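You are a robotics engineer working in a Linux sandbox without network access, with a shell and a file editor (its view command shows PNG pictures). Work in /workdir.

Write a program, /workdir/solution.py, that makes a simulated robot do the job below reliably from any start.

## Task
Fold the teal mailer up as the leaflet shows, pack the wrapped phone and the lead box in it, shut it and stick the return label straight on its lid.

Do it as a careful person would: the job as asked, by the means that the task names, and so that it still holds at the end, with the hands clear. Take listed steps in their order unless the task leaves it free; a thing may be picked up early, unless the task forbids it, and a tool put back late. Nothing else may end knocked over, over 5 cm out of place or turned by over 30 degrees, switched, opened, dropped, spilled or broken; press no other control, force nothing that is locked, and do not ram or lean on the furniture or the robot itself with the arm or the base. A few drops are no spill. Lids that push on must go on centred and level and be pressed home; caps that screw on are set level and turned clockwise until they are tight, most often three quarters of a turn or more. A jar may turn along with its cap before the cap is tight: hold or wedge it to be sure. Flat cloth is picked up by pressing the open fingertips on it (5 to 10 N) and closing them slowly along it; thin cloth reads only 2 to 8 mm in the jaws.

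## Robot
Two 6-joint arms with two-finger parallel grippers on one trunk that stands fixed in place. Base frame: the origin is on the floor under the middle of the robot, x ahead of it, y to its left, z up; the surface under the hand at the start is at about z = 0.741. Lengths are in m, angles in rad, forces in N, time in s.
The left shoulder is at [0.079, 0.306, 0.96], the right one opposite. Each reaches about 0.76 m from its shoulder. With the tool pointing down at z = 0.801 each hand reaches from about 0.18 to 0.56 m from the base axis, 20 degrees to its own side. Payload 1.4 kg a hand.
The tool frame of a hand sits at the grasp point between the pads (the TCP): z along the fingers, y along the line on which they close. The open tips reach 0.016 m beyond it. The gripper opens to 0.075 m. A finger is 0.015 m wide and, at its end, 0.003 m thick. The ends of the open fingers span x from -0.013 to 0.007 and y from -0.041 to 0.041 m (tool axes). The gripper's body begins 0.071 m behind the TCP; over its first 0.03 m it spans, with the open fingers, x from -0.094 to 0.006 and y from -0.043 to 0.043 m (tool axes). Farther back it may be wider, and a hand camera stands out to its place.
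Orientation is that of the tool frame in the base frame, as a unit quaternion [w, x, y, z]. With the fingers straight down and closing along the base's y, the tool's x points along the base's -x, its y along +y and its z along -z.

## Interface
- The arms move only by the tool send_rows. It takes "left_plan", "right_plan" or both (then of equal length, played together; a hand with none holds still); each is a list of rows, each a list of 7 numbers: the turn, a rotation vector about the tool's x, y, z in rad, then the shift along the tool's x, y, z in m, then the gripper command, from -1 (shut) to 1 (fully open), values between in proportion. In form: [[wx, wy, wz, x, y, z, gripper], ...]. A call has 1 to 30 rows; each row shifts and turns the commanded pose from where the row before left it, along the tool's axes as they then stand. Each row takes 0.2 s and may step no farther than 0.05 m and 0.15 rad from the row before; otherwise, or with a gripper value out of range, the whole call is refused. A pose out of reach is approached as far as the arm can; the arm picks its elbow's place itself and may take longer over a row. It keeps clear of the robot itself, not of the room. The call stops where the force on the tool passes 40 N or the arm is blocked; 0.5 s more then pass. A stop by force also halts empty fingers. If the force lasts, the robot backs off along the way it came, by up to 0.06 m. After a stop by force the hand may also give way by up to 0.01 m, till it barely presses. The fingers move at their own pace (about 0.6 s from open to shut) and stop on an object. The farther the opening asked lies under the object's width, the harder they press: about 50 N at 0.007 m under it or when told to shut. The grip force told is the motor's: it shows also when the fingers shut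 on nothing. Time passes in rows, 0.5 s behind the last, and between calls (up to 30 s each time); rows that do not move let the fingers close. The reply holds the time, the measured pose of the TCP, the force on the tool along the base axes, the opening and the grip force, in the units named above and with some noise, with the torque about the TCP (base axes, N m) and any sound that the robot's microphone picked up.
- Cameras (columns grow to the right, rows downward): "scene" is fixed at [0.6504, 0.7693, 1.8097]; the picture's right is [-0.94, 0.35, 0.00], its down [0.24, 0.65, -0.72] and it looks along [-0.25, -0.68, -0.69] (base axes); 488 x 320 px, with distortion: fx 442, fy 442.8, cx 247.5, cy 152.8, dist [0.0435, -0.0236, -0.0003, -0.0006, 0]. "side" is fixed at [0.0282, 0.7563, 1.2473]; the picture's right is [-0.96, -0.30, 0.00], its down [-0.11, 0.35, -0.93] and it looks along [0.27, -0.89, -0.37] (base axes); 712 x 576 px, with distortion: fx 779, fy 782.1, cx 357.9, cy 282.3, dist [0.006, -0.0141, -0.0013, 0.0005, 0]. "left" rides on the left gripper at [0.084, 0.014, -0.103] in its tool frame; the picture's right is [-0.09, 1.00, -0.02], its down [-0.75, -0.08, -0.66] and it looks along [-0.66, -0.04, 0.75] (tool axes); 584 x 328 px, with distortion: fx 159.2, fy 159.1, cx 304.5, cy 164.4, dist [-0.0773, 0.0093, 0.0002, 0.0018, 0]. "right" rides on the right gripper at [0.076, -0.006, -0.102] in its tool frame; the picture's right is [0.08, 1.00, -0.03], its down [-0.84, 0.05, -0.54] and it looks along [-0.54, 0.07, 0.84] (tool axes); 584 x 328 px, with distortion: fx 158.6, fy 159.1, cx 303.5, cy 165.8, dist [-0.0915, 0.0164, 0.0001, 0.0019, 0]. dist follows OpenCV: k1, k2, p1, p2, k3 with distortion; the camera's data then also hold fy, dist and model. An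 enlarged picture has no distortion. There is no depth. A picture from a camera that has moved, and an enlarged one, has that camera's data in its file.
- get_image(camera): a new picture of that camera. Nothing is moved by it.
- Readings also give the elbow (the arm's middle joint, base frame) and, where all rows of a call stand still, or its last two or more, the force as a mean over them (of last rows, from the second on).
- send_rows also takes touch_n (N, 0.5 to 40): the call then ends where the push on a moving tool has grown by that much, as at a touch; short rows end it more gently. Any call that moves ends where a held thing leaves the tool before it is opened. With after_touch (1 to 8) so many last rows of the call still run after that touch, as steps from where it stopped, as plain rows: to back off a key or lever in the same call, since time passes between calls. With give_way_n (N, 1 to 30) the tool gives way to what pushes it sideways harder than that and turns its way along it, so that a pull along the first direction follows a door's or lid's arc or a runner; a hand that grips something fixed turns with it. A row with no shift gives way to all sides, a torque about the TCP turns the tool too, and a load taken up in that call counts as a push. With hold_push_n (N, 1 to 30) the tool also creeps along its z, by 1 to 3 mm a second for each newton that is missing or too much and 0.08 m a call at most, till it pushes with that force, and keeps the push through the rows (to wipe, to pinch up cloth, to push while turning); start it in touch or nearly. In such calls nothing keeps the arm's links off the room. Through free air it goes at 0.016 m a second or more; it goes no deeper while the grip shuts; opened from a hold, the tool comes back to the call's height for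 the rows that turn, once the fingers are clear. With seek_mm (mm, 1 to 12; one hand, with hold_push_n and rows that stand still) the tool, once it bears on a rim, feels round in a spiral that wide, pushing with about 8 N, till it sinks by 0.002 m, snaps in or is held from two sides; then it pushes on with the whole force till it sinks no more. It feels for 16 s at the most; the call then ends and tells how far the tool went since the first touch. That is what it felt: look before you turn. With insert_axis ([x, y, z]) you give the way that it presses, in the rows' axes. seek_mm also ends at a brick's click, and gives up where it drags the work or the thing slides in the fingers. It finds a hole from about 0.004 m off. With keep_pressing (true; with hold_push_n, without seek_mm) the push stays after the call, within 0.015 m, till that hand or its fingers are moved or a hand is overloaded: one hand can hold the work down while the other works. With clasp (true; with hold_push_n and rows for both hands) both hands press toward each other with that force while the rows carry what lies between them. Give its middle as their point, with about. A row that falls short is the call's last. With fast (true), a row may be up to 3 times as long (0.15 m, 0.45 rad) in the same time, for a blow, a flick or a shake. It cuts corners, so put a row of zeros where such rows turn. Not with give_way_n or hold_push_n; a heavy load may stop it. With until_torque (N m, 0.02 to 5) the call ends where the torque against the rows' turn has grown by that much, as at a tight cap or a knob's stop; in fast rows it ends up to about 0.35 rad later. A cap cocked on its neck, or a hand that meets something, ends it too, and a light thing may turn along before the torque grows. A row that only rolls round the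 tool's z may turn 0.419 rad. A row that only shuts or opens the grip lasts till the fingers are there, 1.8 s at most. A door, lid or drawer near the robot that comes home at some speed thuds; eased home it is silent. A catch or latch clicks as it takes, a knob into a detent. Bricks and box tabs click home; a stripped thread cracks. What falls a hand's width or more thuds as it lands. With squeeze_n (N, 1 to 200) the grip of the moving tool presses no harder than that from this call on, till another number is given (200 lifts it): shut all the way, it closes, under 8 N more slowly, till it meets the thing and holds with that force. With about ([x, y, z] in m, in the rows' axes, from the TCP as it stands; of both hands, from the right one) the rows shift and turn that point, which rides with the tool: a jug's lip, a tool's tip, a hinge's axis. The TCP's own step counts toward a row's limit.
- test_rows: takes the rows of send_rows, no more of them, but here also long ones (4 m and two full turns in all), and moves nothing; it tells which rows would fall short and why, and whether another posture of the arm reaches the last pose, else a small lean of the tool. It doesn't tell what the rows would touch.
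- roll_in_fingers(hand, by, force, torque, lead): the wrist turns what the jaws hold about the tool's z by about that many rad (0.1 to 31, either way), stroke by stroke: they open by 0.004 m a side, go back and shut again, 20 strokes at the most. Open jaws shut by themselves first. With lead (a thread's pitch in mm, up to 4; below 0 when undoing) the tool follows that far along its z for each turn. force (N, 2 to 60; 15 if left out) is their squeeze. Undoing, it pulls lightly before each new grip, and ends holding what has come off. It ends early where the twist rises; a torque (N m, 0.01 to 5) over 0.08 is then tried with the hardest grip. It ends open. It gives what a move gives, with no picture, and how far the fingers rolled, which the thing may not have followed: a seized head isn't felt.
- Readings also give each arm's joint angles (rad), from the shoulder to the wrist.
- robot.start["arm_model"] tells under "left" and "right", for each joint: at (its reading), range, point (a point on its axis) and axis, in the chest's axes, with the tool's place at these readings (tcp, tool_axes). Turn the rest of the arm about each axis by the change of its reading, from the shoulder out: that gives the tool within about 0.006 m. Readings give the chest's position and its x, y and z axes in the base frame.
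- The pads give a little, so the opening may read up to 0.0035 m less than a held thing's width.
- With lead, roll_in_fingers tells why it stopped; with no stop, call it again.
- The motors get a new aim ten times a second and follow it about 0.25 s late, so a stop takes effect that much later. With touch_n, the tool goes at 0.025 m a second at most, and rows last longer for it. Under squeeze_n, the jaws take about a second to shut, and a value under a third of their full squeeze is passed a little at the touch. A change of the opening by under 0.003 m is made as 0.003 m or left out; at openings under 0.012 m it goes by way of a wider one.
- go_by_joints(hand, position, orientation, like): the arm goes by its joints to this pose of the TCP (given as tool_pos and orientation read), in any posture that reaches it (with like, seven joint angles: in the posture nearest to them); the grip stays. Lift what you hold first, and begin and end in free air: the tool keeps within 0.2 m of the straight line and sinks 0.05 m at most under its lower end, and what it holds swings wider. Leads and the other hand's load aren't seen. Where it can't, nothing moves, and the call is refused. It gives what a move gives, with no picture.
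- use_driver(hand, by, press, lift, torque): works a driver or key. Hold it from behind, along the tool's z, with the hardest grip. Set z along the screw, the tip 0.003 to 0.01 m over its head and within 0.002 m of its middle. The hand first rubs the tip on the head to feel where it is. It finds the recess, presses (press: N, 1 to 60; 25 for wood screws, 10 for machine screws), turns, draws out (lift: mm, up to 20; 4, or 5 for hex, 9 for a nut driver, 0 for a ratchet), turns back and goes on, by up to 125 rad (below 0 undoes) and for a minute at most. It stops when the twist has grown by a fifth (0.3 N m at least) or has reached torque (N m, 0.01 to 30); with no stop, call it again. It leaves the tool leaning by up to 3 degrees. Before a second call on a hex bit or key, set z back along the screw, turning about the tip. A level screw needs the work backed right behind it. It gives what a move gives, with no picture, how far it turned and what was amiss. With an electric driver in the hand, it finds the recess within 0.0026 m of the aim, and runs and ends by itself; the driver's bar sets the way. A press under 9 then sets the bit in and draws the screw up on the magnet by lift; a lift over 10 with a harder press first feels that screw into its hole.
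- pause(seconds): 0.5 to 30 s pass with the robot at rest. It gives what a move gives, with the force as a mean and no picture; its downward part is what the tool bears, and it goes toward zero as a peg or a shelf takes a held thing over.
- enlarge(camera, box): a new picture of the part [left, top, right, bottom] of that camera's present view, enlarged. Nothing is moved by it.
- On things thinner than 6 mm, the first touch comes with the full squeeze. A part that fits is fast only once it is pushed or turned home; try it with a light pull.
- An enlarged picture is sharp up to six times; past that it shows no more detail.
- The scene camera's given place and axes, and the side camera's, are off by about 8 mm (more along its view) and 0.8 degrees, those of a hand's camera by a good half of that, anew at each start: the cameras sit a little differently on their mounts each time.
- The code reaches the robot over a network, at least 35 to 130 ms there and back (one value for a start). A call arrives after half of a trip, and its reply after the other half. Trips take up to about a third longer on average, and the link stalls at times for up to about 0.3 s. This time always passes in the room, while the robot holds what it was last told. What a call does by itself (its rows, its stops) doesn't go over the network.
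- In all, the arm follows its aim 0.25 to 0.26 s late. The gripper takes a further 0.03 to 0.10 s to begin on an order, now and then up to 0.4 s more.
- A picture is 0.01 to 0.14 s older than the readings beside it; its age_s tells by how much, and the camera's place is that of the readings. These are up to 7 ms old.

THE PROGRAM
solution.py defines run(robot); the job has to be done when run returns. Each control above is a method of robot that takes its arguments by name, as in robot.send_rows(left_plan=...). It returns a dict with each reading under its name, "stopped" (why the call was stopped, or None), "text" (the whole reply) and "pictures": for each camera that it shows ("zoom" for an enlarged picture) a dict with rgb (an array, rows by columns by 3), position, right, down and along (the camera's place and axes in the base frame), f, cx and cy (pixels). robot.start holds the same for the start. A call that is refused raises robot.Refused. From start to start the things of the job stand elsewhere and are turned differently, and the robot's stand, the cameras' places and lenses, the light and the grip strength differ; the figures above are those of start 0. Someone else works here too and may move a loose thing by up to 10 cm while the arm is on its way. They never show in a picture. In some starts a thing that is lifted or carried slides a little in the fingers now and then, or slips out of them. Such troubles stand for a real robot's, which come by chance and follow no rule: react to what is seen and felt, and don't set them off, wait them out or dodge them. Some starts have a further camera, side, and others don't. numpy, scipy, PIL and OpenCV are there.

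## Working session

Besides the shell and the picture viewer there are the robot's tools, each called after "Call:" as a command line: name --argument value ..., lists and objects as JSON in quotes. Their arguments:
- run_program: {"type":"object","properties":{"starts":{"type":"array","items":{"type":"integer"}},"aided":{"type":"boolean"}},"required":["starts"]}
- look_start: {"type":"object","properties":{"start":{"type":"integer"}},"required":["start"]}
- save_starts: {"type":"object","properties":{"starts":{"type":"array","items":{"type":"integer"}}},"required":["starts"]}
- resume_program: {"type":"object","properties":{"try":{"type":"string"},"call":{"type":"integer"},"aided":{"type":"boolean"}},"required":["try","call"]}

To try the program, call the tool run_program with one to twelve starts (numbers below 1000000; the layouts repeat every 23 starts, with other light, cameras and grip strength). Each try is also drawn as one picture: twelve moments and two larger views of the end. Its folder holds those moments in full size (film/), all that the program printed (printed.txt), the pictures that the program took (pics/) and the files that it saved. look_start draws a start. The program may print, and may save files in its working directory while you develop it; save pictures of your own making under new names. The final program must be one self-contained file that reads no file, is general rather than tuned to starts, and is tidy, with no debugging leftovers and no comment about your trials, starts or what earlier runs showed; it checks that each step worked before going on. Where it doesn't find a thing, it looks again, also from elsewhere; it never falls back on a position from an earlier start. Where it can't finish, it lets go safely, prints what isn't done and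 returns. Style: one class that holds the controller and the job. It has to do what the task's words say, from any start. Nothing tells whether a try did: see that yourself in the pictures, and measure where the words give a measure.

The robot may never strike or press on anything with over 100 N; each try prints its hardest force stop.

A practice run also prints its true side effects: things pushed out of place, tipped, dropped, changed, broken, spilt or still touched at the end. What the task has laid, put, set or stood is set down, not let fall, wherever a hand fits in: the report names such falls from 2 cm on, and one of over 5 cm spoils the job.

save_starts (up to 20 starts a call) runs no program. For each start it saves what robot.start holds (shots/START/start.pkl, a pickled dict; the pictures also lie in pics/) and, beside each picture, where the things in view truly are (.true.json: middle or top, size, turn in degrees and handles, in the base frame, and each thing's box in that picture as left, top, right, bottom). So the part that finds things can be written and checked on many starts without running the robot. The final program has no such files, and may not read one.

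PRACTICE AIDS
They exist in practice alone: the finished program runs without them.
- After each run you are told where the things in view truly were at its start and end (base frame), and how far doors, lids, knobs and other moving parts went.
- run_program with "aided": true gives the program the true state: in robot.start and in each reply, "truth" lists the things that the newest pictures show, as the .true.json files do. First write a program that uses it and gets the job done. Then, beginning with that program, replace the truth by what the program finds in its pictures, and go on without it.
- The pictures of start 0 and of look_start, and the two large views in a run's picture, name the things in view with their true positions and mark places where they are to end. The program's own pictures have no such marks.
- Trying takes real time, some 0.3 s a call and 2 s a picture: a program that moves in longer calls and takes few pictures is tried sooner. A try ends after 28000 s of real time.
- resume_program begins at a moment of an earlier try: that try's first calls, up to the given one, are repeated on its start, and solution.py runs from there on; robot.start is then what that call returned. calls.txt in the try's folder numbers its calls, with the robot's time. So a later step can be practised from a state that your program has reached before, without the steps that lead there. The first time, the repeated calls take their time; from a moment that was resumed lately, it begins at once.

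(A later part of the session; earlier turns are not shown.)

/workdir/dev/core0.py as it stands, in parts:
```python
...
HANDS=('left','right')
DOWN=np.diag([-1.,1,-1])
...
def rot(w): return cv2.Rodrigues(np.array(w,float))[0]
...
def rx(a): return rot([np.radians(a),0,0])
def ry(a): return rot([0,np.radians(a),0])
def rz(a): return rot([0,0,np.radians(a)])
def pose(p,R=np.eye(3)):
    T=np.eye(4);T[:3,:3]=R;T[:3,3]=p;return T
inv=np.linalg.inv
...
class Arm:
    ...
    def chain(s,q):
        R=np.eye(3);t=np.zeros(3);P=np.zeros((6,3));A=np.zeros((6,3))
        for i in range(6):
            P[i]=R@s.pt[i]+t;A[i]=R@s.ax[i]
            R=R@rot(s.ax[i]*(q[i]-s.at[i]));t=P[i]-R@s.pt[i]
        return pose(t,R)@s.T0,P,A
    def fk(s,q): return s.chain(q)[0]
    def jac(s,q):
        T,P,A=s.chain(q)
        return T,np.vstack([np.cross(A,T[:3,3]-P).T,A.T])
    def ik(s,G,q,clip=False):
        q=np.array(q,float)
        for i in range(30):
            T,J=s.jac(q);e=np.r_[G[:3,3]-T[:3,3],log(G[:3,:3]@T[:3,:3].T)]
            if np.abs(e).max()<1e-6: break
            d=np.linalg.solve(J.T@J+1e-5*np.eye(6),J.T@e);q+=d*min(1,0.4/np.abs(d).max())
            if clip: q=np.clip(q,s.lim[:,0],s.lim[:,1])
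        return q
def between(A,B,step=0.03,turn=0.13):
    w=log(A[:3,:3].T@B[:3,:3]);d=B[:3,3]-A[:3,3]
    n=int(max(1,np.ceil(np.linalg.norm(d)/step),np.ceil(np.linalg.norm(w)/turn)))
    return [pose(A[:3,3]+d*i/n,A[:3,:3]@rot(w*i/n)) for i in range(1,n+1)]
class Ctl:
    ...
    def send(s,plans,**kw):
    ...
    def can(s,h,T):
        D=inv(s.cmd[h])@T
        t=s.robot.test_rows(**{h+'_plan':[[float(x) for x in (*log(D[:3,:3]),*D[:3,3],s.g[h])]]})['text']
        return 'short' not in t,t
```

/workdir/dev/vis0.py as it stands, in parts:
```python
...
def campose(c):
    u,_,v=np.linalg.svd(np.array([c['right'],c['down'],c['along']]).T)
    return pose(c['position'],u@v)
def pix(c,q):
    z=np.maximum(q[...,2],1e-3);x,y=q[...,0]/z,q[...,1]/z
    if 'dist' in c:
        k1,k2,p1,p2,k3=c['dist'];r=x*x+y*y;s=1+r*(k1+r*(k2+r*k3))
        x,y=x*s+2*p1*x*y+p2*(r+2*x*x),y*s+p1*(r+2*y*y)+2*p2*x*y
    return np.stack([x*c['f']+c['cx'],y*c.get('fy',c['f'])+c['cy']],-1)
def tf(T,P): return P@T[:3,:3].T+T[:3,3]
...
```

View /workdir/view/a.png

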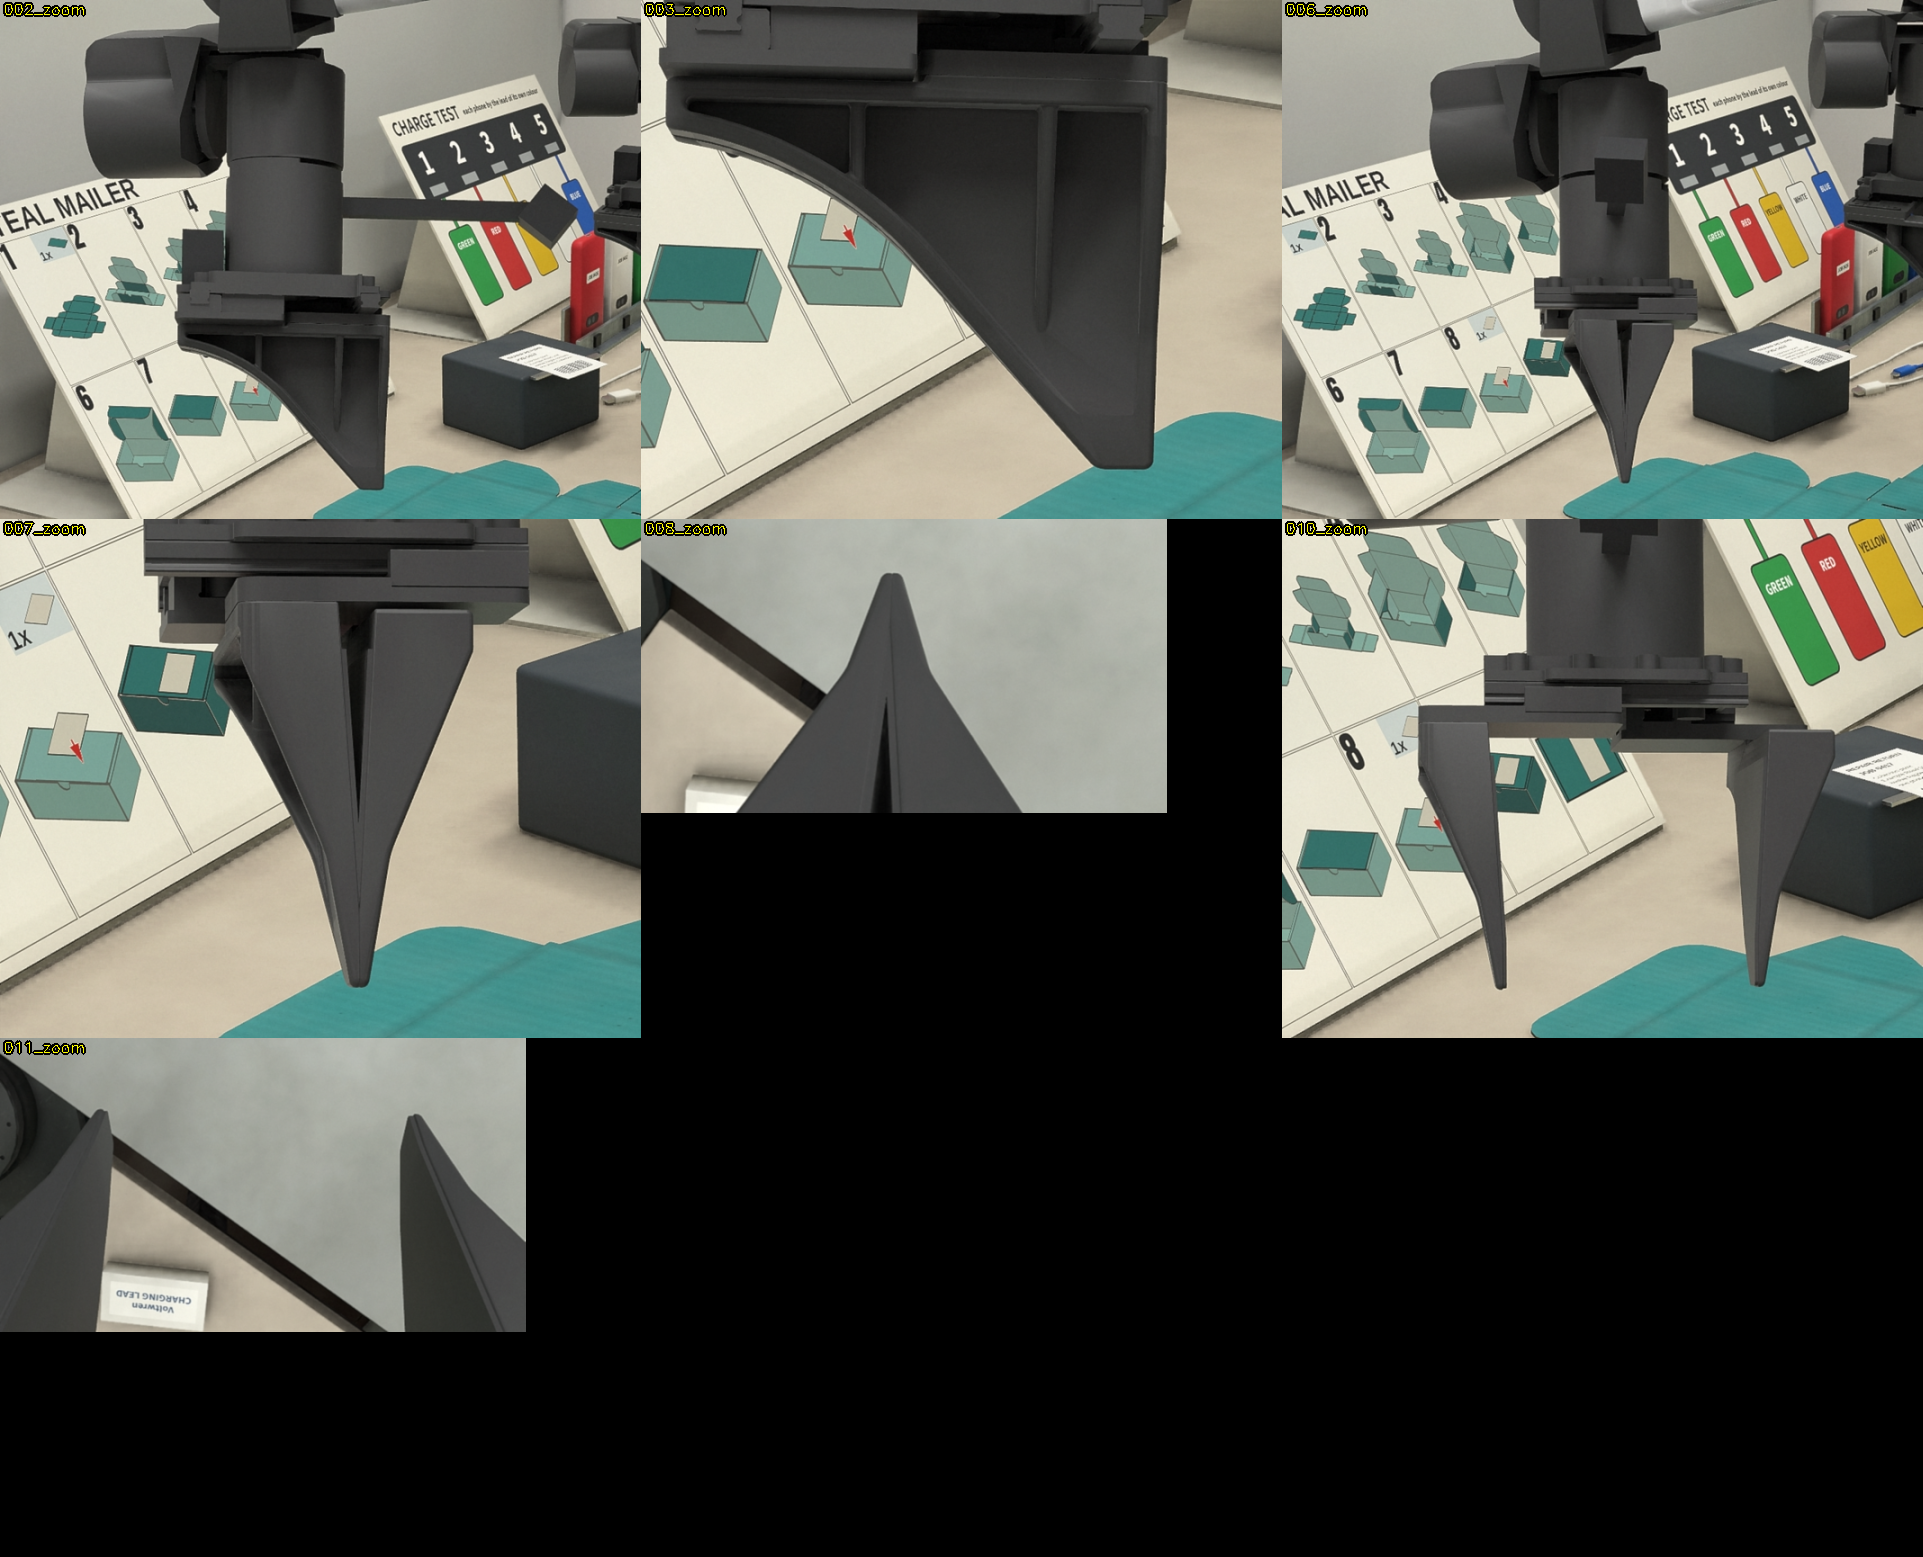

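```bash
cd /workdir/dev; cat > core1.py <<'E'
TIP=pose([0,0,0.016])
def grav(arm,q):
    T,P,A=arm.chain(q)
    coms=np.array([(P[1]+P[2])/2,(P[2]+P[3])/2,(P[3]+P[4])/2,(P[4]+P[5])/2,(T@[-0.04,0,-0.09,1])[:3]]);ms=np.array([1.47,0.98,0.47,0.4,0.6])
    tau=np.zeros(6)
    for i in range(1,6):
        m=ms[i-1:]@(coms[i-1:]-P[i]);tau[i]=9.81*(A[i,1]*m[0]-A[i,0]*m[1])
    return tau
def aim(z,x):
    z=np.array(z,float);z/=np.linalg.norm(z);x=np.array(x,float);x-=z*(x@z);x/=np.linalg.norm(x)
    return np.c_[x,np.cross(z,x),z]
CAL14=dict(left=dict(off=[10.3,-22.5,16.9,-30.5,29.7,71.4],cam=[-6.3,1.2,-4.6,-15.4,-1.5,-1.4],base=[-0.2,3.7,-4.2,2.4,-6.4,1.9],grav=[0,2.7,-2.7,15.9,-10,8.2],scale=[0.2,-14.2,-1.8,4.8,-3.9,-1.8]),
 right=dict(off=[5.6,-26.5,9.4,-21.3,29,-31.9],cam=[1.5,-1.9,-5.1,-0.4,3.1,-1.2],base=[-0.4,1.4,-4.9,-3.1,-5.1,-0.3],grav=[0,2.4,-1.1,6.6,-2.8,29.8],scale=[1.2,-12.6,-3.4,-3.8,-1.8,0.4]))
KP=np.array([80,80,80,10,10,10.])
class Ctl2(Ctl):
    def __init__(s,robot,cal=CAL14):
        Ctl.__init__(s,robot);s.cal={h:{k:np.array(v)/1000 for k,v in cal[h].items()} for h in HANDS}
        s.band={h:np.array([5,22,14,14,16,15])/1000. for h in HANDS}
        s.qd={h:s.q(h) for h in HANDS};s.side={h:np.zeros(6) for h in HANDS};s.goal={h:s.tip(h) for h in HANDS};s.tr={}
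        s.note(robot.start)
    def note(s,r):
        s.tr={t['name'].replace('teal mailer ',''):t for t in r.get('truth',[])}
    def mailer(s):
        m=s.tr['teal mailer'];return pose(np.array(m['centre'])-[0,0,0.0008],rz(m['yaw']))
    def angles(s): return ' '.join('%s=%.0f'%(''.join(w[0] for w in n.split()),t['now']) for n,t in sorted(s.tr.items()) if 'now' in t)+' | %s %s %s'%tuple(s.tr['teal mailer'][k] for k in ('centre','yaw','tilt'))
    def dq(s,h,q):
        d=s.cal[h];a=s.arm[h];return d['off']+d['grav']*grav(a,q)+d['scale']*(q-a.at)
    def B(s,h): b=s.cal[h]['base'];return pose(b[:3],rot(b[3:]))
    def tip(s,h,q=None):
        q=s.q(h) if q is None else q
        return s.B(h)@s.arm[h].fk(q+s.dq(h,q))@TIP
    def joints(s,h,T,q):
        qt=s.arm[h].ik(inv(s.B(h))@T@inv(TIP),q);return qt-s.dq(h,qt)
    def go(s,show=None,kw={},step=0.03,**paths):
        plans={}
        for h,P in paths.items():
            plans[h]=[]
            for W in (P if isinstance(P,list) else [P]):
                for T in between(s.goal[h],W,step,0.085):
                    q=s.joints(h,T,s.qd[h]);a=s.arm[h]
                    if np.any(q<a.lim[:,0]+.02) or np.any(q>a.lim[:,1]-.02): print('LIMIT',h,q)
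                    s.side[h]=np.clip(s.side[h]+np.clip((q-s.qd[h])/0.001,-1.2,1.2),-1,1);s.qd[h]=q
                    plans[h].append(a.fk(q+s.side[h]*s.band[h]))
                s.goal[h]=W
        ok=s.send(plans,**kw);s.note(s.r)
        if show:
            for h in paths:
                T=s.tip(h);q=s.q(h);J=s.arm[h].jac(q)[1]
                print(show,h[0],'t%.0f'%s.r['time_s'],'err',np.round((T-s.goal[h])[:3,3]*1e3,1),'dq',np.round((q-s.qd[h])*1e3).astype(int),'F',s.r.get(h+'_mean force',s.r[h+'_ft_force']),'gap',s.r[h+'_finger_gap'])
        return ok
E
cat > e3.py <<'E'
def run(robot):
    c=Ctl2(robot);M=c.mailer();P=lambda u,v,w,R:M@pose(np.array([u,v,w])/1000,R)
    D=aim([0,0,-1],[0,-1,0]);h='left'
    c.g={'left':-1,'right':-1}
    c.go(left=P(-60,0,60,D),right=P(260,0,150,D),show='a')
    for u,v,w in [(-50,0,60),(-50,10,60),(-50,10,50),(-52,10,50),(-52,8,50),(-52,8,52),(-60,0,30),(-60,0,10),(-60,0,4),(-60,0,1),(-60,0,-2),(-60,0,-5),(-60,0,-10),(-60,0,-20),(-60,0,-30),(-60,0,-30),(-60,0,-20),(-60,0,-10),(-60,0,0),(-60,0,30),(-60,0,60),(-60,0,30)]:
        c.go(left=[P(u,v,w,D)]*3,show=str((u,v,w)))
        q=c.q(h);J=c.arm[h].jac(q)[1];print('      tau',J.T@np.r_[c.r[h+'_mean force'],c.r[h+'_ft_torque']],'q-qc',np.round((q-c.arm[h].ik(c.cmd[h],q))*1e3))
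    c.go(left=P(-60,0,-30,D),kw=dict(touch_n=5),show='touch');print(c.r['text'][:200])
    c.qd[h]=c.q(h);c.goal[h]=c.tip(h);c.side[h]*=0
    for u,v,w in [(-60,0,30),(-60,0,60),(-60,0,30)]: c.go(left=P(u,v,w,D),show=str((u,v,w)))
    for u in (40,0,-20,-40): print(u,c.can('right',c.arm['right'].fk(c.joints('right',P(u,0,30,D),c.qd['right']))))
    print(c.angles())
E
cat core0.py vis0.py core1.py e3.py > ../solution.py
```

```text
(no output)
```

Call:
run_program --starts '[14]' --aided true

```text
start 14: the program ran to its end; ended at 35 s after 31 calls; force stops 0; side effects: none; picture: runs/008_start14/film.png
truly, at the start (base frame, m): teal mailer middle [0.36, -0.04, 0.737], turned -100.0 degrees; wrapped phone middle [0.601, 0.161, 0.744], turned -140.0 degrees; teal mailer inside top [0.364, -0.041, 0.738], turned -100.0 degrees; lead box middle [0.392, 0.243, 0.745], turned -154.0 degrees; return label middle [0.521, -0.296, 0.811], turned -110.0 degrees; teal mailer left front ear middle [0.297, 0.085, 0.737], turned to -0.0 degrees (shut 90.0, open 0.0); teal mailer right outer wall middle [0.339, -0.159, 0.737], turned to -0.0 degrees (shut 90.0, open 0.0); teal mailer right front ear middle [0.258, -0.137, 0.737], turned to -0.0 degrees (shut 90.0, open 0.0); teal mailer left wall top middle [0.386, 0.109, 0.737], turned to 0.0 degrees (shut 90.0, open 0.0); teal mailer right wall top middle [0.334, -0.189, 0.737], turned to 0.0 degrees (shut 90.0, open 0.0); teal mailer left outer wall middle [0.381, 0.078, 0.737], turned to -0.0 degrees (shut 90.0, open 0.0); teal mailer left inner wall middle [0.391, 0.139, 0.737], turned to 0.0 degrees (shut 90.0, open 0.0); teal mailer front wall middle [0.277, -0.026, 0.737], turned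 to 0.0 degrees (shut 90.0, open 0.0); teal mailer right inner wall middle [0.329, -0.22, 0.737], turned to 0.0 degrees (shut 90.0, open 0.0); teal mailer right back ear middle [0.423, -0.166, 0.737], turned to 0.0 degrees (shut 90.0, open 0.0); teal mailer back wall middle [0.444, -0.055, 0.737], turned to -0.0 degrees (shut 90.0, open 0.0)
truly, at the end (base frame, m): teal mailer middle [0.36, -0.04, 0.737], turned -100.0 degrees; wrapped phone middle [0.601, 0.161, 0.744], turned -140.0 degrees; teal mailer inside top [0.364, -0.041, 0.738], turned -100.0 degrees; lead box middle [0.392, 0.243, 0.745], turned -154.0 degrees; return label middle [0.521, -0.296, 0.811], turned -110.0 degrees; teal mailer left outer wall middle [0.381, 0.078, 0.737], turned to 0.0 degrees (shut 90.0, open 0.0); teal mailer left wall top middle [0.386, 0.109, 0.737], turned to -0.0 degrees (shut 90.0, open 0.0); teal mailer left front ear middle [0.297, 0.085, 0.737], turned to 0.0 degrees (shut 90.0, open 0.0); teal mailer left back ear middle [0.462, 0.057, 0.737], turned to 0.0 degrees (shut 90.0, open 0.0); teal mailer front wall middle [0.277, -0.026, 0.737], turned to 0.0 degrees (shut 90.0, open 0.0); teal mailer back wall middle [0.444, -0.055, 0.737], turned to -0.0 degrees (shut 90.0, open 0.0); teal mailer left inner wall middle [0.391, 0.139, 0.737], turned to -0.0 degrees (shut 90.0, open 0.0); teal mailer left lid wing middle [0.546, 0.033, 0.737], turned to 0.0 degrees (shut 90.0, open 0.0); teal mailer right inner wall middle [0.329, -0.22, 0.737], turned to 0.0 degrees (shut 90.0, open 0.0); teal mailer lid middle [0.526, -0.07, 0.737], turned to 0.0 degrees (shut 90.0, open 0.0); teal mailer right outer wall middle [0.339, -0.159, 0.737], turned to 0.0 degrees (shut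 90.0, open 0.0)
truly, parts that move: teal mailer left front ear turns from 90 (shut) to 0 (open) degrees: -0 at the start, -0 to -0 on the way, 0 at the end; teal mailer right outer wall turns from 90 (shut) to 0 (open) degrees: -0 at the start, -0 to -0 on the way, 0 at the end; teal mailer right front ear turns from 90 (shut) to 0 (open) degrees: -0 at the start, -0 to -0 on the way, -0 at the end; teal mailer left wall top turns from 90 (shut) to 0 (open) degrees: 0 at the start, 0 to 0 on the way, -0 at the end; teal mailer right wall top turns from 90 (shut) to 0 (open) degrees: 0 at the start, 0 to 0 on the way, 0 at the end; teal mailer left outer wall turns from 90 (shut) to 0 (open) degrees: -0 at the start, -0 to -0 on the way, 0 at the end; teal mailer left inner wall turns from 90 (shut) to 0 (open) degrees: 0 at the start, 0 to 0 on the way, -0 at the end; teal mailer front wall turns from 90 (shut) to 0 (open) degrees: 0 at the start, 0 to 0 on the way, 0 at the end
0.214  0.136  0.05  -0.061 -0.038 -0.017] q-qc [  4.  22.  14. -10.  -1.   4.]
(-60, 0, 30) l t26 err [-1.1 -2.4 -0.1] dq [  0   2  -2  -1 -15  -6] F [-0.18, -0.54, -1.31] gap 0.0
      tau [ 0.228  0.471  0.164 -0.123 -0.041  0.013] q-qc [  5.  24.  12. -15.   1.   9.]
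(-60, 0, 60) l t28 err [-1.5 -1.5  0.3] dq [ -1  -2   4  -3 -15  -7] F [-0.44, -0.4, -1.24] gap 0.0
      tau [ 0.197  0.491  0.257 -0.049 -0.067  0.069] q-qc [  4.  20.  18. -17.   1.   8.]
(-60, 0, 30) l t29 err [-4.5  0.4 -4.4] dq [ -1   3  17 -10 -16  -5] F [-0.09, -0.49, 1.17] gap 0.0
      tau [ 0.145 -0.47  -0.261  0.034 -0.13   0.054] q-qc [  3. -19.   3.   4.  -1.   5.]
NOTE stopped in row 3 (left hand): the force on the tool changed by as much as was asked; the commanded pose now lies on the row's line, as far along as the tool got ["stopped in row 3 (left hand): the force on the tool changed by as much as was asked; the commanded pose now lies on the row's line, as far along as the tool got"]
touch l t32 err [-3.4 -1.8 30.3] dq [  1 -67  -1  69 -17  -5] F [0.5, -1.0, 3.6] gap 0.0
time_s: 32.0
left_tool_pos: [0.3683, 0.021, 0.7565]
left_orientation: [-0.027, 0.121, 0.992, -0.014]
left_ft_force: [0.5, -1.0, 3.6]
left_ft_torque: [-0.03, -0.05, 0.0]
left_finger_gap: 0.0
left_grasp
(-60, 0, 30) l t33 err [ 0.5  0.5 -4.6] dq [  0  -2  21 -27   6   7] F [-0.4, -0.6, -2.1] gap 0.0
(-60, 0, 60) l t34 err [ 3.3 -0.2 -2.8] dq [ -1   4   3 -15  11  10] F [-0.5, -0.4, -1.2] gap 0.0
(-60, 0, 30) l t35 err [-2.6  3.9 -4.1] dq [ 1  5  9  2 11  9] F [-0.3, 0.7, 0.4] gap 0.0
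40 (False, 'right hand would fall short: row 1 (row 1: the arm would meet the other arm; short by 0.037 m and 0.0 rad; no clear posture reaches the last pose from here; it does with the tool turned by [0.227, 0.14, 0.0] rad about the base axes)')
0 (False, 'right hand would fall short: row 1 (row 1: the arm would meet the other arm; short by 0.074 m and 0.0 rad; no clear posture reaches the last pose from here; it does with the tool turned by [0.436, 0.279, -0.017] rad about the base axes)')
-20 (False, 'right hand would fall short: row 1 (row 1: the arm would meet the other arm; short by 0.093 m and 0.0 rad; no clear posture reaches the last pose from here)')
-40 (False, 'right hand would fall short: row 1 (row 1: the arm would meet the other arm; short by 0.112 m and 0.017 rad; no clear posture reaches the last pose from here)')
bw=-0 fw=0 lbe=0 lfe=0 liw=-0 llw=0 low=0 lwt=-0 l=0 riw=0 row=0 | [0.36, -0.04, 0.737] -100.0 0
```

```bash
cd /workdir; head -46 $(ls -d runs/* | tail -1)/printed.txt
```

```text
a l t2 err [-4.2  1.1 -4.1] dq [ 1  1 18 -9 -7 -5] F [-3.9, 3.3, 0.3] gap 0.0
a r t2 err [-0.8  0.3 -2.4] dq [-2 15 -5  5 -4  6] F [-0.5, -0.8, 0.2] gap 0.0
(-50, 0, 60) l t3 err [-2.8  0.1 -0.5] dq [  1  -6  15  -7 -10  -9] F [-3.92, 3.41, -0.01] gap 0.0
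      tau [ 0.066  0.709  1.57   1.192  0.038 -0.095] q-qc [ -4. -28.  29. -21.   6. -12.]
(-50, 10, 60) l t5 err [-4.  -1.8  0.1] dq [  6  -5  10  -3 -10  -8] F [-4.26, 2.83, -0.06] gap 0.0
      tau [ 0.303  0.693  1.483  1.146 -0.027 -0.036] q-qc [  7. -27.  24. -17.   6.   7.]
(-50, 10, 50) l t6 err [-2.4 -3.5  1.3] dq [  6   0  -5   4 -10  -8] F [-0.45, -0.11, 1.18] gap 0.0
      tau [ 0.116 -0.442 -0.146  0.122 -0.093  0.061] q-qc [  6. -22.  -8.   7.   5.   5.]
(-52, 10, 50) l t7 err [-3.  -1.  -2.5] dq [  2   3   6  -3 -12  -8] F [2.04, -1.99, 0.4] gap 0.0
      tau [ 0.074 -0.576 -0.927 -0.625 -0.069  0.035] q-qc [ 7.  8. -8. 11.  4.  7.]
(-52, 8, 50) l t8 err [-2.1 -1.2 -3.7] dq [  1  12  -5   1 -11  -9] F [4.09, -2.75, -0.62] gap 0.0
      tau [-0.287 -0.461 -1.35  -1.138  0.123  0.057] q-qc [  0.  34. -19.  15.   4. -12.]
(-52, 8, 52) l t9 err [-2.6 -1.  -5.5] dq [  1  14   0  -3 -12  -9] F [0.89, -0.98, -1.58] gap 0.0
      tau [ 0.094  0.469 -0.071 -0.356  0.032 -0.007] q-qc [  0.  36.   2.  -6.   3. -11.]
(-60, 0, 30) l t11 err [-3.  -1.5 -2.5] dq [  3   7  -1   2 -11  -3] F [2.59, -2.81, -0.81] gap 0.0
      tau [ 0.135 -0.313 -1.081 -0.904 -0.055  0.104] q-qc [  8.  29. -15.  16.   4.  12.]
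(-60, 0, 10) l t12 err [ 0.7 -4.5  6.4] dq [  4 -15   0  -1  -8  -4] F [-0.3, -0.54, 1.17] gap 0.0
      tau [ 0.223 -0.431 -0.197  0.082 -0.125  0.06 ] q-qc [  8. -20. -14.  13.   7.   8.]
(-60, 0, 4) l t13 err [-3.  -1.4 -2.6] dq [ 4  4  5 -5 -9 -4] F [-0.23, 0.01, 1.43] gap 0.0
      tau [ 0.021 -0.515 -0.175  0.126 -0.045  0.045] q-qc [  7. -18.  -9.   9.   6.   6.]
(-60, 0, 1) l t14 err [-3.2 -1.4 -1.1] dq [ 4  0  6 -2 -9 -4] F [-0.76, 0.54, 1.44] gap 0.0
      tau [ 0.065 -0.329  0.124  0.341 -0.045 -0.031] q-qc [  7. -22.  -8.  12.   6.   5.]
(-60, 0, -2) l t16 err [-2.8 -1.5  1.6] dq [ 3 -4  1  6 -9 -4] F [-1.39, 0.48, 2.5] gap 0.0
      tau [ 0.25  -0.709  0.042  0.445 -0.102 -0.012] q-qc [  6. -26. -13.  20.   6.   4.]
(-60, 0, -5) l t17 err [-2.9 -1.5  4.5] dq [  4 -10   0  13  -9  -4] F [0.09, -0.13, 3.96] gap 0.0
      tau [ 0.005 -1.581 -0.738  0.169 -0.108  0.02 ] q-qc [  6. -32. -14.  27.   6.   4.]
(-60, 0, -10) l t18 err [-2.9 -1.5  9.4] dq [  4 -20  -2  25  -9  -4] F [-0.6, 0.38, 5.62] gap 0.0
      tau [ 0.    -2.034 -0.701  0.481 -0.153  0.049] q-qc [  6. -42. -16.  39.   6.   3.]
(-60, 0, -20) l t19 err [-3.  -1.5 19. ] dq [  3 -41  -2  46 -11  -3] F [-1.5, 1.46, 10.41] gap 0.0
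      tau [-0.052 -3.657 -1.074  1.022 -0.167 -0.01 ] q-qc [  5. -63. -16.  60.   5.   2.]
(-60, 0, -30) l t20 err [-3.4 -1.8 28.4] dq [  3 -61  -4  69 -13  -3] F [-3.01, 3.42, 15.23] gap 0.0
      tau [-0.263 -5.149 -1.155  1.741 -0.209 -0.045] q-qc [  4. -83. -18.  83.   2.   0.]
(-60, 0, -30) l t22 err [-3.4 -1.8 28.4] dq [  3 -61  -4  69 -13  -3] F [-3.08, 3.41, 15.55] gap 0.0
      tau [-0.221 -5.26  -1.188  1.774 -0.218 -0.063] q-qc [  4. -83. -18.  83.   2.   0.]
(-60, 0, -20) l t23 err [-2.7 -1.9 19.5] dq [  1 -40  -6  49 -15  -5] F [-2.53, 2.71, 8.0] gap 0.0
      tau [-0.14  -2.458 -0.167  1.21  -0.11  -0.07 ] q-qc [  3. -36.  -3.  46.   0.   1.]
(-60, 0, -10) l t24 err [-2.7 -2.3 10. ] dq [  2 -22   1  21 -16  -4] F [-1.25, 0.78, 1.91] gap 0.0
      tau [ 0.109 -0.464  0.171  0.432 -0.021 -0.016] q-qc [ 4. -0. 15.  7. -1.  3.]
(-60, 0, 0) l t25 err [-2.8 -1.7  0.5] dq [  1   0   0   4 -16  -5] F [-0.34, -0.29, -0.45] gap 0.0
      tau [ 0.214  0.136  0.05  -0.061 -0.038 -0.017] q-qc [  4.  22.  14. -10.  -1.   4.]
(-60, 0, 30) l t26 err [-1.1 -2.4 -0.1] dq [  0   2  -2  -1 -15  -6] F [-0.18, -0.54, -1.31] gap 0.0
      tau [ 0.228  0.471  0.164 -0.123 -0.041  0.013] q-qc [  5.  24.  12. -15.   1.   9.]
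(-60, 0, 60) l t28 err [-1.5 -1.5  0.3] dq [ -1  -2   4  -3 -15  -7] F [-0.44, -0.4, -1.24] gap 0.0
      tau [ 0.197  0.491  0.257 -0.049 -0.067  0.069] q-qc [  4.  20.  18. -17.   1.   8.]
(-60, 0, 30) l t29 err [-4.5  0.4 -4.4] dq [ -1   3  17 -10 -16  -5] F [-0.09, -0.49, 1.17] gap 0.0
      tau [ 0.145 -0.47  -0.261  0.034 -0.13   0.054] q-qc [  3. -19.   3.   4.  -1.   5.]
```

```bash
cd /workdir/dev; cat > e4.py <<'E'
def run(robot):
    c=Ctl(robot)
    c.send({'left':between(c.cmd['left'],pose([0.38,0.16,0.85],DOWN)),'right':between(c.cmd['right'],pose([0.36,-0.16,0.86],rx(20)@rz(60)@DOWN))})
    q0={h:c.arm[h].ik(c.cmd[h],c.q(h)) for h in HANDS}
    def to(*ds):
        c.send({h:[c.arm[h].fk(q0[h]+np.array([1,1,-1,1,1,1])*d/1000) for d in ds] for h in HANDS})
        print(str(ds[-3:]).ljust(16),*[np.round((c.q(h)-q0[h])*1e3*[1,1,-1,1,1,1]-ds[-1]).astype(int) for h in HANDS])
    to(-100);to(-50);to(-50);to(-50)
    for d in range(-45,1,5): to(d)
    for d in range(-10,-61,-10): to(d)
    to(*range(-60,1,4));to(0);to(*range(0,-61,-4));to(-60)
    to(*range(-60,1,20));to(0);to(*range(0,-61,-20));to(-60)
    to(*range(-60,-30,1));to(*range(-30,0,1))
    to(60,-50,45,-40,35,-30,25,-20,15,-10,5,0)
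    to(-60,50,-45,40,-35,30,-25,20,-15,10,-5,0)
E
cat core0.py e4.py > ../solution.py
```

```text
(no output)
```

Call:
run_program --starts '[14]' --aided true

```text
start 14: the program crashed; ended at 3 s after 2 calls; force stops 0; side effects: none; picture: runs/009_start14/film.png
truly, at the start (base frame, m): teal mailer middle [0.36, -0.04, 0.737], turned -100.0 degrees; wrapped phone middle [0.601, 0.161, 0.744], turned -140.0 degrees; teal mailer inside top [0.364, -0.041, 0.738], turned -100.0 degrees; lead box middle [0.392, 0.243, 0.745], turned -154.0 degrees; return label middle [0.521, -0.296, 0.811], turned -110.0 degrees; teal mailer left front ear middle [0.297, 0.085, 0.737], turned to -0.0 degrees (shut 90.0, open 0.0); teal mailer right outer wall middle [0.339, -0.159, 0.737], turned to -0.0 degrees (shut 90.0, open 0.0); teal mailer right front ear middle [0.258, -0.137, 0.737], turned to -0.0 degrees (shut 90.0, open 0.0); teal mailer left wall top middle [0.386, 0.109, 0.737], turned to 0.0 degrees (shut 90.0, open 0.0); teal mailer right wall top middle [0.334, -0.189, 0.737], turned to 0.0 degrees (shut 90.0, open 0.0); teal mailer left outer wall middle [0.381, 0.078, 0.737], turned to -0.0 degrees (shut 90.0, open 0.0); teal mailer left inner wall middle [0.391, 0.139, 0.737], turned to 0.0 degrees (shut 90.0, open 0.0); teal mailer front wall middle [0.277, -0.026, 0.737], turned to 0.0 degrees (shut 90.0, open 0.0); teal mailer right inner wall middle [0.329, -0.22, 0.737], turned to 0.0 degrees (shut 90.0, open 0.0); teal mailer right back ear middle [0.423, -0.166, 0.737], turned to 0.0 degrees (shut 90.0, open 0.0); teal mailer back wall middle [0.444, -0.055, 0.737], turned to -0.0 degrees (shut 90.0, open 0.0)
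truly, at the end (base frame, m): teal mailer middle [0.36, -0.04, 0.737], turned -100.0 degrees; wrapped phone middle [0.601, 0.161, 0.744], turned -140.0 degrees; teal mailer inside top [0.364, -0.041, 0.738], turned -100.0 degrees; lead box middle [0.392, 0.243, 0.745], turned -154.0 degrees; return label middle [0.521, -0.296, 0.811], turned -110.0 degrees; teal mailer left inner wall middle [0.391, 0.139, 0.737], turned to 0.0 degrees (shut 90.0, open 0.0); teal mailer left wall top middle [0.386, 0.109, 0.737], turned to 0.0 degrees (shut 90.0, open 0.0); teal mailer right outer wall middle [0.339, -0.159, 0.737], turned to -0.0 degrees (shut 90.0, open 0.0); teal mailer right wall top middle [0.334, -0.189, 0.737], turned to 0.0 degrees (shut 90.0, open 0.0); teal mailer left outer wall middle [0.381, 0.078, 0.737], turned to -0.0 degrees (shut 90.0, open 0.0); teal mailer right back ear middle [0.423, -0.166, 0.737], turned to 0.0 degrees (shut 90.0, open 0.0); teal mailer right inner wall middle [0.329, -0.22, 0.737], turned to 0.0 degrees (shut 90.0, open 0.0); teal mailer left front ear middle [0.297, 0.085, 0.737], turned to -0.0 degrees (shut 90.0, open 0.0); teal mailer right front ear middle [0.258, -0.137, 0.737], turned to -0.0 degrees (shut 90.0, open 0.0); teal mailer left back ear middle [0.462, 0.057, 0.737], turned to 0.0 degrees (shut 90.0, open 0.0); teal mailer back wall middle [0.444, -0.055, 0.737], turned to -0.0 degrees (shut 90.0, open 0.0)
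truly, parts that move: teal mailer left front ear turns from 90 (shut) to 0 (open) degrees: -0 at the start, -0 to -0 on the way, -0 at the end; teal mailer right outer wall turns from 90 (shut) to 0 (open) degrees: -0 at the start, -0 to -0 on the way, -0 at the end; teal mailer right front ear turns from 90 (shut) to 0 (open) degrees: -0 at the start, -0 to -0 on the way, -0 at the end; teal mailer left wall top turns from 90 (shut) to 0 (open) degrees: 0 at the start, 0 to 0 on the way, 0 at the end; teal mailer right wall top turns from 90 (shut) to 0 (open) degrees: 0 at the start, 0 to 0 on the way, 0 at the end; teal mailer left outer wall turns from 90 (shut) to 0 (open) degrees: -0 at the start, -0 to -0 on the way, -0 at the end; teal mailer left inner wall turns from 90 (shut) to 0 (open) degrees: 0 at the start, 0 to 0 on the way, 0 at the end; teal mailer front wall turns from 90 (shut) to 0 (open) degrees: 0 at the start, 0 to 0 on the way, 0 at the end
Traceback (most recent call last):
  File "solution.py", line 79, in run
    to(-100);to(-50);to(-50);to(-50)
    ~~^^^^^^
  File "solution.py", line 77, in to
    c.send({h:[c.arm[h].fk(q0[h]+np.array([1,1,-1,1,1,1])*d/1000) for d in ds] for h in HANDS})
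    ~~~~~~^^^^^^^^^^^^^^^^^^^^^^^^^^^^^^^^^^^^^^^^^^^^^^^^^^^^^^^^^^^^^^^^^^^^^^^^^^^^^^^^^^^^^
  File "solution.py", line 60, in send
    s.r=s.robot.send_rows(**rows,**kw)
        ~~~~~~~~~~~~~~~~~^^^^^^^^^^^^^
Refused: row 1 steps farther than a row can; nothing moved
```

```bash
cd /workdir; head -8 $(ls -d runs/* | tail -1)/printed.txt
```

```text
Traceback (most recent call last):
  File "solution.py", line 79, in run
    to(-100);to(-50);to(-50);to(-50)
    ~~^^^^^^
```

```bash
cd /workdir/dev; sed -i 's/for d in ds\] for h in HANDS})/for d in ds] for h in HANDS},**({"fast":True} if ds[0] in (60,-60,-100) and (len(ds) in (12,) or ds[0]==-100) else {}))/' e4.py; cat core0.py e4.py > ../solution.py
```

```text
(no output)
```

Call:
run_program --starts '[14]' --aided true

```text
start 14: the program ran to its end; ended at 52 s after 33 calls; force stops 0; side effects: none; picture: runs/010_start14/film.png
truly, at the start (base frame, m): teal mailer middle [0.36, -0.04, 0.737], turned -100.0 degrees; wrapped phone middle [0.601, 0.161, 0.744], turned -140.0 degrees; teal mailer inside top [0.364, -0.041, 0.738], turned -100.0 degrees; lead box middle [0.392, 0.243, 0.745], turned -154.0 degrees; return label middle [0.521, -0.296, 0.811], turned -110.0 degrees; teal mailer left front ear middle [0.297, 0.085, 0.737], turned to -0.0 degrees (shut 90.0, open 0.0); teal mailer right outer wall middle [0.339, -0.159, 0.737], turned to -0.0 degrees (shut 90.0, open 0.0); teal mailer right front ear middle [0.258, -0.137, 0.737], turned to -0.0 degrees (shut 90.0, open 0.0); teal mailer left wall top middle [0.386, 0.109, 0.737], turned to 0.0 degrees (shut 90.0, open 0.0); teal mailer right wall top middle [0.334, -0.189, 0.737], turned to 0.0 degrees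 (shut 90.0, open 0.0); teal mailer left outer wall middle [0.381, 0.078, 0.737], turned to -0.0 degrees (shut 90.0, open 0.0); teal mailer left inner wall middle [0.391, 0.139, 0.737], turned to 0.0 degrees (shut 90.0, open 0.0); teal mailer front wall middle [0.277, -0.026, 0.737], turned to 0.0 degrees (shut 90.0, open 0.0); teal mailer right inner wall middle [0.329, -0.22, 0.737], turned to 0.0 degrees (shut 90.0, open 0.0); teal mailer right back ear middle [0.423, -0.166, 0.737], turned to 0.0 degrees (shut 90.0, open 0.0); teal mailer back wall middle [0.444, -0.055, 0.737], turned to -0.0 degrees (shut 90.0, open 0.0)
truly, at the end (base frame, m): teal mailer middle [0.36, -0.04, 0.737], turned -100.0 degrees; wrapped phone middle [0.601, 0.161, 0.744], turned -140.0 degrees; teal mailer inside top [0.364, -0.041, 0.738], turned -100.0 degrees; lead box middle [0.392, 0.243, 0.745], turned -154.0 degrees; return label middle [0.521, -0.296, 0.811], turned -110.0 degrees; teal mailer left inner wall middle [0.391, 0.139, 0.737], turned to 0.0 degrees (shut 90.0, open 0.0); teal mailer right outer wall middle [0.339, -0.159, 0.737], turned to -0.0 degrees (shut 90.0, open 0.0); teal mailer left wall top middle [0.386, 0.109, 0.737], turned to 0.0 degrees (shut 90.0, open 0.0); teal mailer right wall top middle [0.334, -0.189, 0.737], turned to 0.0 degrees (shut 90.0, open 0.0); teal mailer left outer wall middle [0.381, 0.078, 0.737], turned to -0.0 degrees (shut 90.0, open 0.0); teal mailer right back ear middle [0.423, -0.166, 0.737], turned to 0.0 degrees (shut 90.0, open 0.0); teal mailer right inner wall middle [0.329, -0.22, 0.737], turned to 0.0 degrees (shut 90.0, open 0.0); teal mailer left front ear middle [0.297, 0.085, 0.737], turned to -0.0 degrees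 (shut 90.0, open 0.0); teal mailer right front ear middle [0.258, -0.137, 0.737], turned to -0.0 degrees (shut 90.0, open 0.0); teal mailer left back ear middle [0.462, 0.057, 0.737], turned to 0.0 degrees (shut 90.0, open 0.0); teal mailer back wall middle [0.444, -0.055, 0.737], turned to -0.0 degrees (shut 90.0, open 0.0)
truly, parts that move: teal mailer left front ear turns from 90 (shut) to 0 (open) degrees: -0 at the start, -0 to -0 on the way, -0 at the end; teal mailer right outer wall turns from 90 (shut) to 0 (open) degrees: -0 at the start, -0 to -0 on the way, -0 at the end; teal mailer right front ear turns from 90 (shut) to 0 (open) degrees: -0 at the start, -0 to -0 on the way, -0 at the end; teal mailer left wall top turns from 90 (shut) to 0 (open) degrees: 0 at the start, 0 to 0 on the way, 0 at the end; teal mailer right wall top turns from 90 (shut) to 0 (open) degrees: 0 at the start, 0 to 0 on the way, 0 at the end; teal mailer left outer wall turns from 90 (shut) to 0 (open) degrees: -0 at the start, -0 to -0 on the way, -0 at the end; teal mailer left inner wall turns from 90 (shut) to 0 (open) degrees: 0 at the start, 0 to 0 on the way, 0 at the end; teal mailer front wall turns from 90 (shut) to 0 (open) degrees: 0 at the start, 0 to 0 on the way, 0 at the end
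(-100,)          [-2 21  8 16 18 13] [ 3 22 17 24 29 22]
(-50,)           [ -5 -21 -19 -19 -12 -13] [ -9 -18 -16 -10 -19 -21]
(-50,)           [ -5 -22 -23 -19  -8 -11] [ -7 -20 -18  -9 -10  -9]
(-50,)           [ -5 -22 -23 -19  -8 -11] [ -7 -20 -18  -9 -10  -9]
(-45,)           [-11 -13 -15 -13 -13 -15] [ -7 -16 -12  -4 -10 -14]
(-40,)           [-10 -19 -21 -16 -10 -11] [ -5 -20 -18  -8 -13 -15]
(-35,)           [-11 -21 -24 -18 -11 -16] [ -4 -14 -15 -11 -10  -7]
(-30,)           [ -7 -16 -15 -11  -6  -6] [ -3 -15 -14  -9  -9 -12]
(-25,)           [ -7 -21 -20 -14  -7 -11] [ -8 -19 -18 -13 -14 -13]
(-20,)           [ -8 -16 -13 -10 -11 -15] [ -7 -22 -24 -18 -12  -9]
(-15,)           [ -9 -20 -18 -11 -11 -10] [ -5 -19 -17 -11 -13 -13]
(-10,)           [ -9 -24 -23 -16 -10 -12] [ -6 -16 -18 -12 -11 -12]
(-5,)            [ -7 -18 -19 -14  -8 -15] [ -2 -14 -15 -12  -9  -4]
(0,)             [-11 -23 -23 -18 -13 -17] [ -5 -13 -11  -9 -11  -9]
(-10,)           [ -1 -13 -12  -7  -3  -7] [ 2 -1  2  7  2 -1]
(-20,)           [ 4 -3 -3  2  5  2] [ 7  5  7  8 10 10]
(-30,)           [ 8  6  6 10 12 10] [ 8 17  9 11 17 17]
(-40,)           [ 9 16  5  8 11 13] [ 7 22  7  7 13 14]
(-50,)           [ 5 25 15 14 10 10] [ 6 20 11 12 14 12]
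(-60,)           [ 8 28 14 12 10 11] [ 6 27 15 17 15  8]
(-8, -4, 0)      [ -9 -22 -24 -20 -13 -13] [ -4 -19 -18 -12 -13  -7]
(0,)             [ -8 -21 -23 -19 -11 -14] [ -4 -18 -16  -9 -13  -9]
(-52, -56, -60)  [ 9 24 12 14 14 12] [ 7 21  8  9 16 10]
(-60,)           [ 9 22  9 11 15 10] [ 8 22 10 10 15  8]
(-40, -20, 0)    [ -7 -18 -16 -15 -15 -17] [ -5 -19 -16 -15 -16 -14]
(0,)             [ -7 -18 -16 -13 -11 -15] [ -6 -18 -14 -11 -13 -10]
(-20, -40, -60)  [ 5 23  9 14 14 14] [ 7 24 18 21 15 13]
(-60,)           [ 4 23  9  9  9  9] [ 6 22 16 14 11 11]
(-33, -32, -31)  [ -9  -4 -13  -9 -11 -16] [ -4  -6 -20 -16 -11  -5]
(-3, -2, -1)     [-10 -25 -18 -10 -12 -16] [ -2 -20 -30 -22 -14  -7]
(-10, 5, 0)      [ 2  2 -7  0 -1 -4] [  8   2 -15  -6   6   8]
(10, -5, 0)      [  0  -7 -11  -5  -2  -4] [  8  -8 -17 -10   5  11]
```

```bash
cd /workdir/dev; sed -i 's/\[5,22,14,14,16,15\]/[6,21,15,12,10,10]/' core1.py; cat >> core1.py <<'E'
    def shot(s,cam,p,half=0.15):
        S=s.robot.start['pictures'].get(cam) or s.robot.get_image(camera=cam)['pictures'][cam]
        s.robot.start['pictures'][cam]=S
        q=tf(inv(campose(S)),np.array(p));u=pix(S,q);k=half*S['f']/q[2];H,W=S['rgb'].shape[:2]
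        s.robot.enlarge(camera=cam,box=[int(max(0,u[0]-k*W/H)),int(max(0,u[1]-k)),int(min(W,u[0]+k*W/H)),int(min(H,u[1]+k))])
E
cat > e5.py <<'E'
def run(robot):
    c=Ctl2(robot);M=c.mailer();P=lambda u,v,w,R:M@pose(np.array([u,v,w])/1000,R)
    D=aim([0,0,-1],[0,-1,0]);S=lambda a:np.sin(np.radians(a));C=lambda a:np.cos(np.radians(a))
    c.g={'left':-1,'right':-1}
    L=ry(-15)@D;R=ry(45)@D
    c.go(left=P(-70,0,60,L),right=P(225,0,100,R))
    c.go(left=[P(-70,0,15,L),P(-70,0,-20,L)],right=[P(225,0,20,R),P(225,0,-3,R)],show='a',step=.01)
    def r(u,w,R=R):
        c.go(right=P(u,0,w,R),show='%d %d'%(u,w),step=.005);print('    ',c.angles())
    r(212,-3);r(204,-2);c.shot('scene',P(190,0,20,R)[:3,3],.08)
    for a in (8,16,25,40): r(153.6+49*C(a),49*S(a))
    c.shot('scene',P(190,0,20,R)[:3,3],.08)
    r(170,31);r(150,30);r(135,30);r(120,35);c.shot('scene',P(120,0,20,R)[:3,3],.12)
    r(93,45);c.shot('scene',P(120,0,20,R)[:3,3],.12)
    r(170,20);c.shot('scene',P(120,0,20,R)[:3,3],.12)
    c.note(robot.pause(seconds=5));print(c.angles())
E
cat core0.py vis0.py core1.py e5.py > ../solution.py
```

```text
(no output)
```

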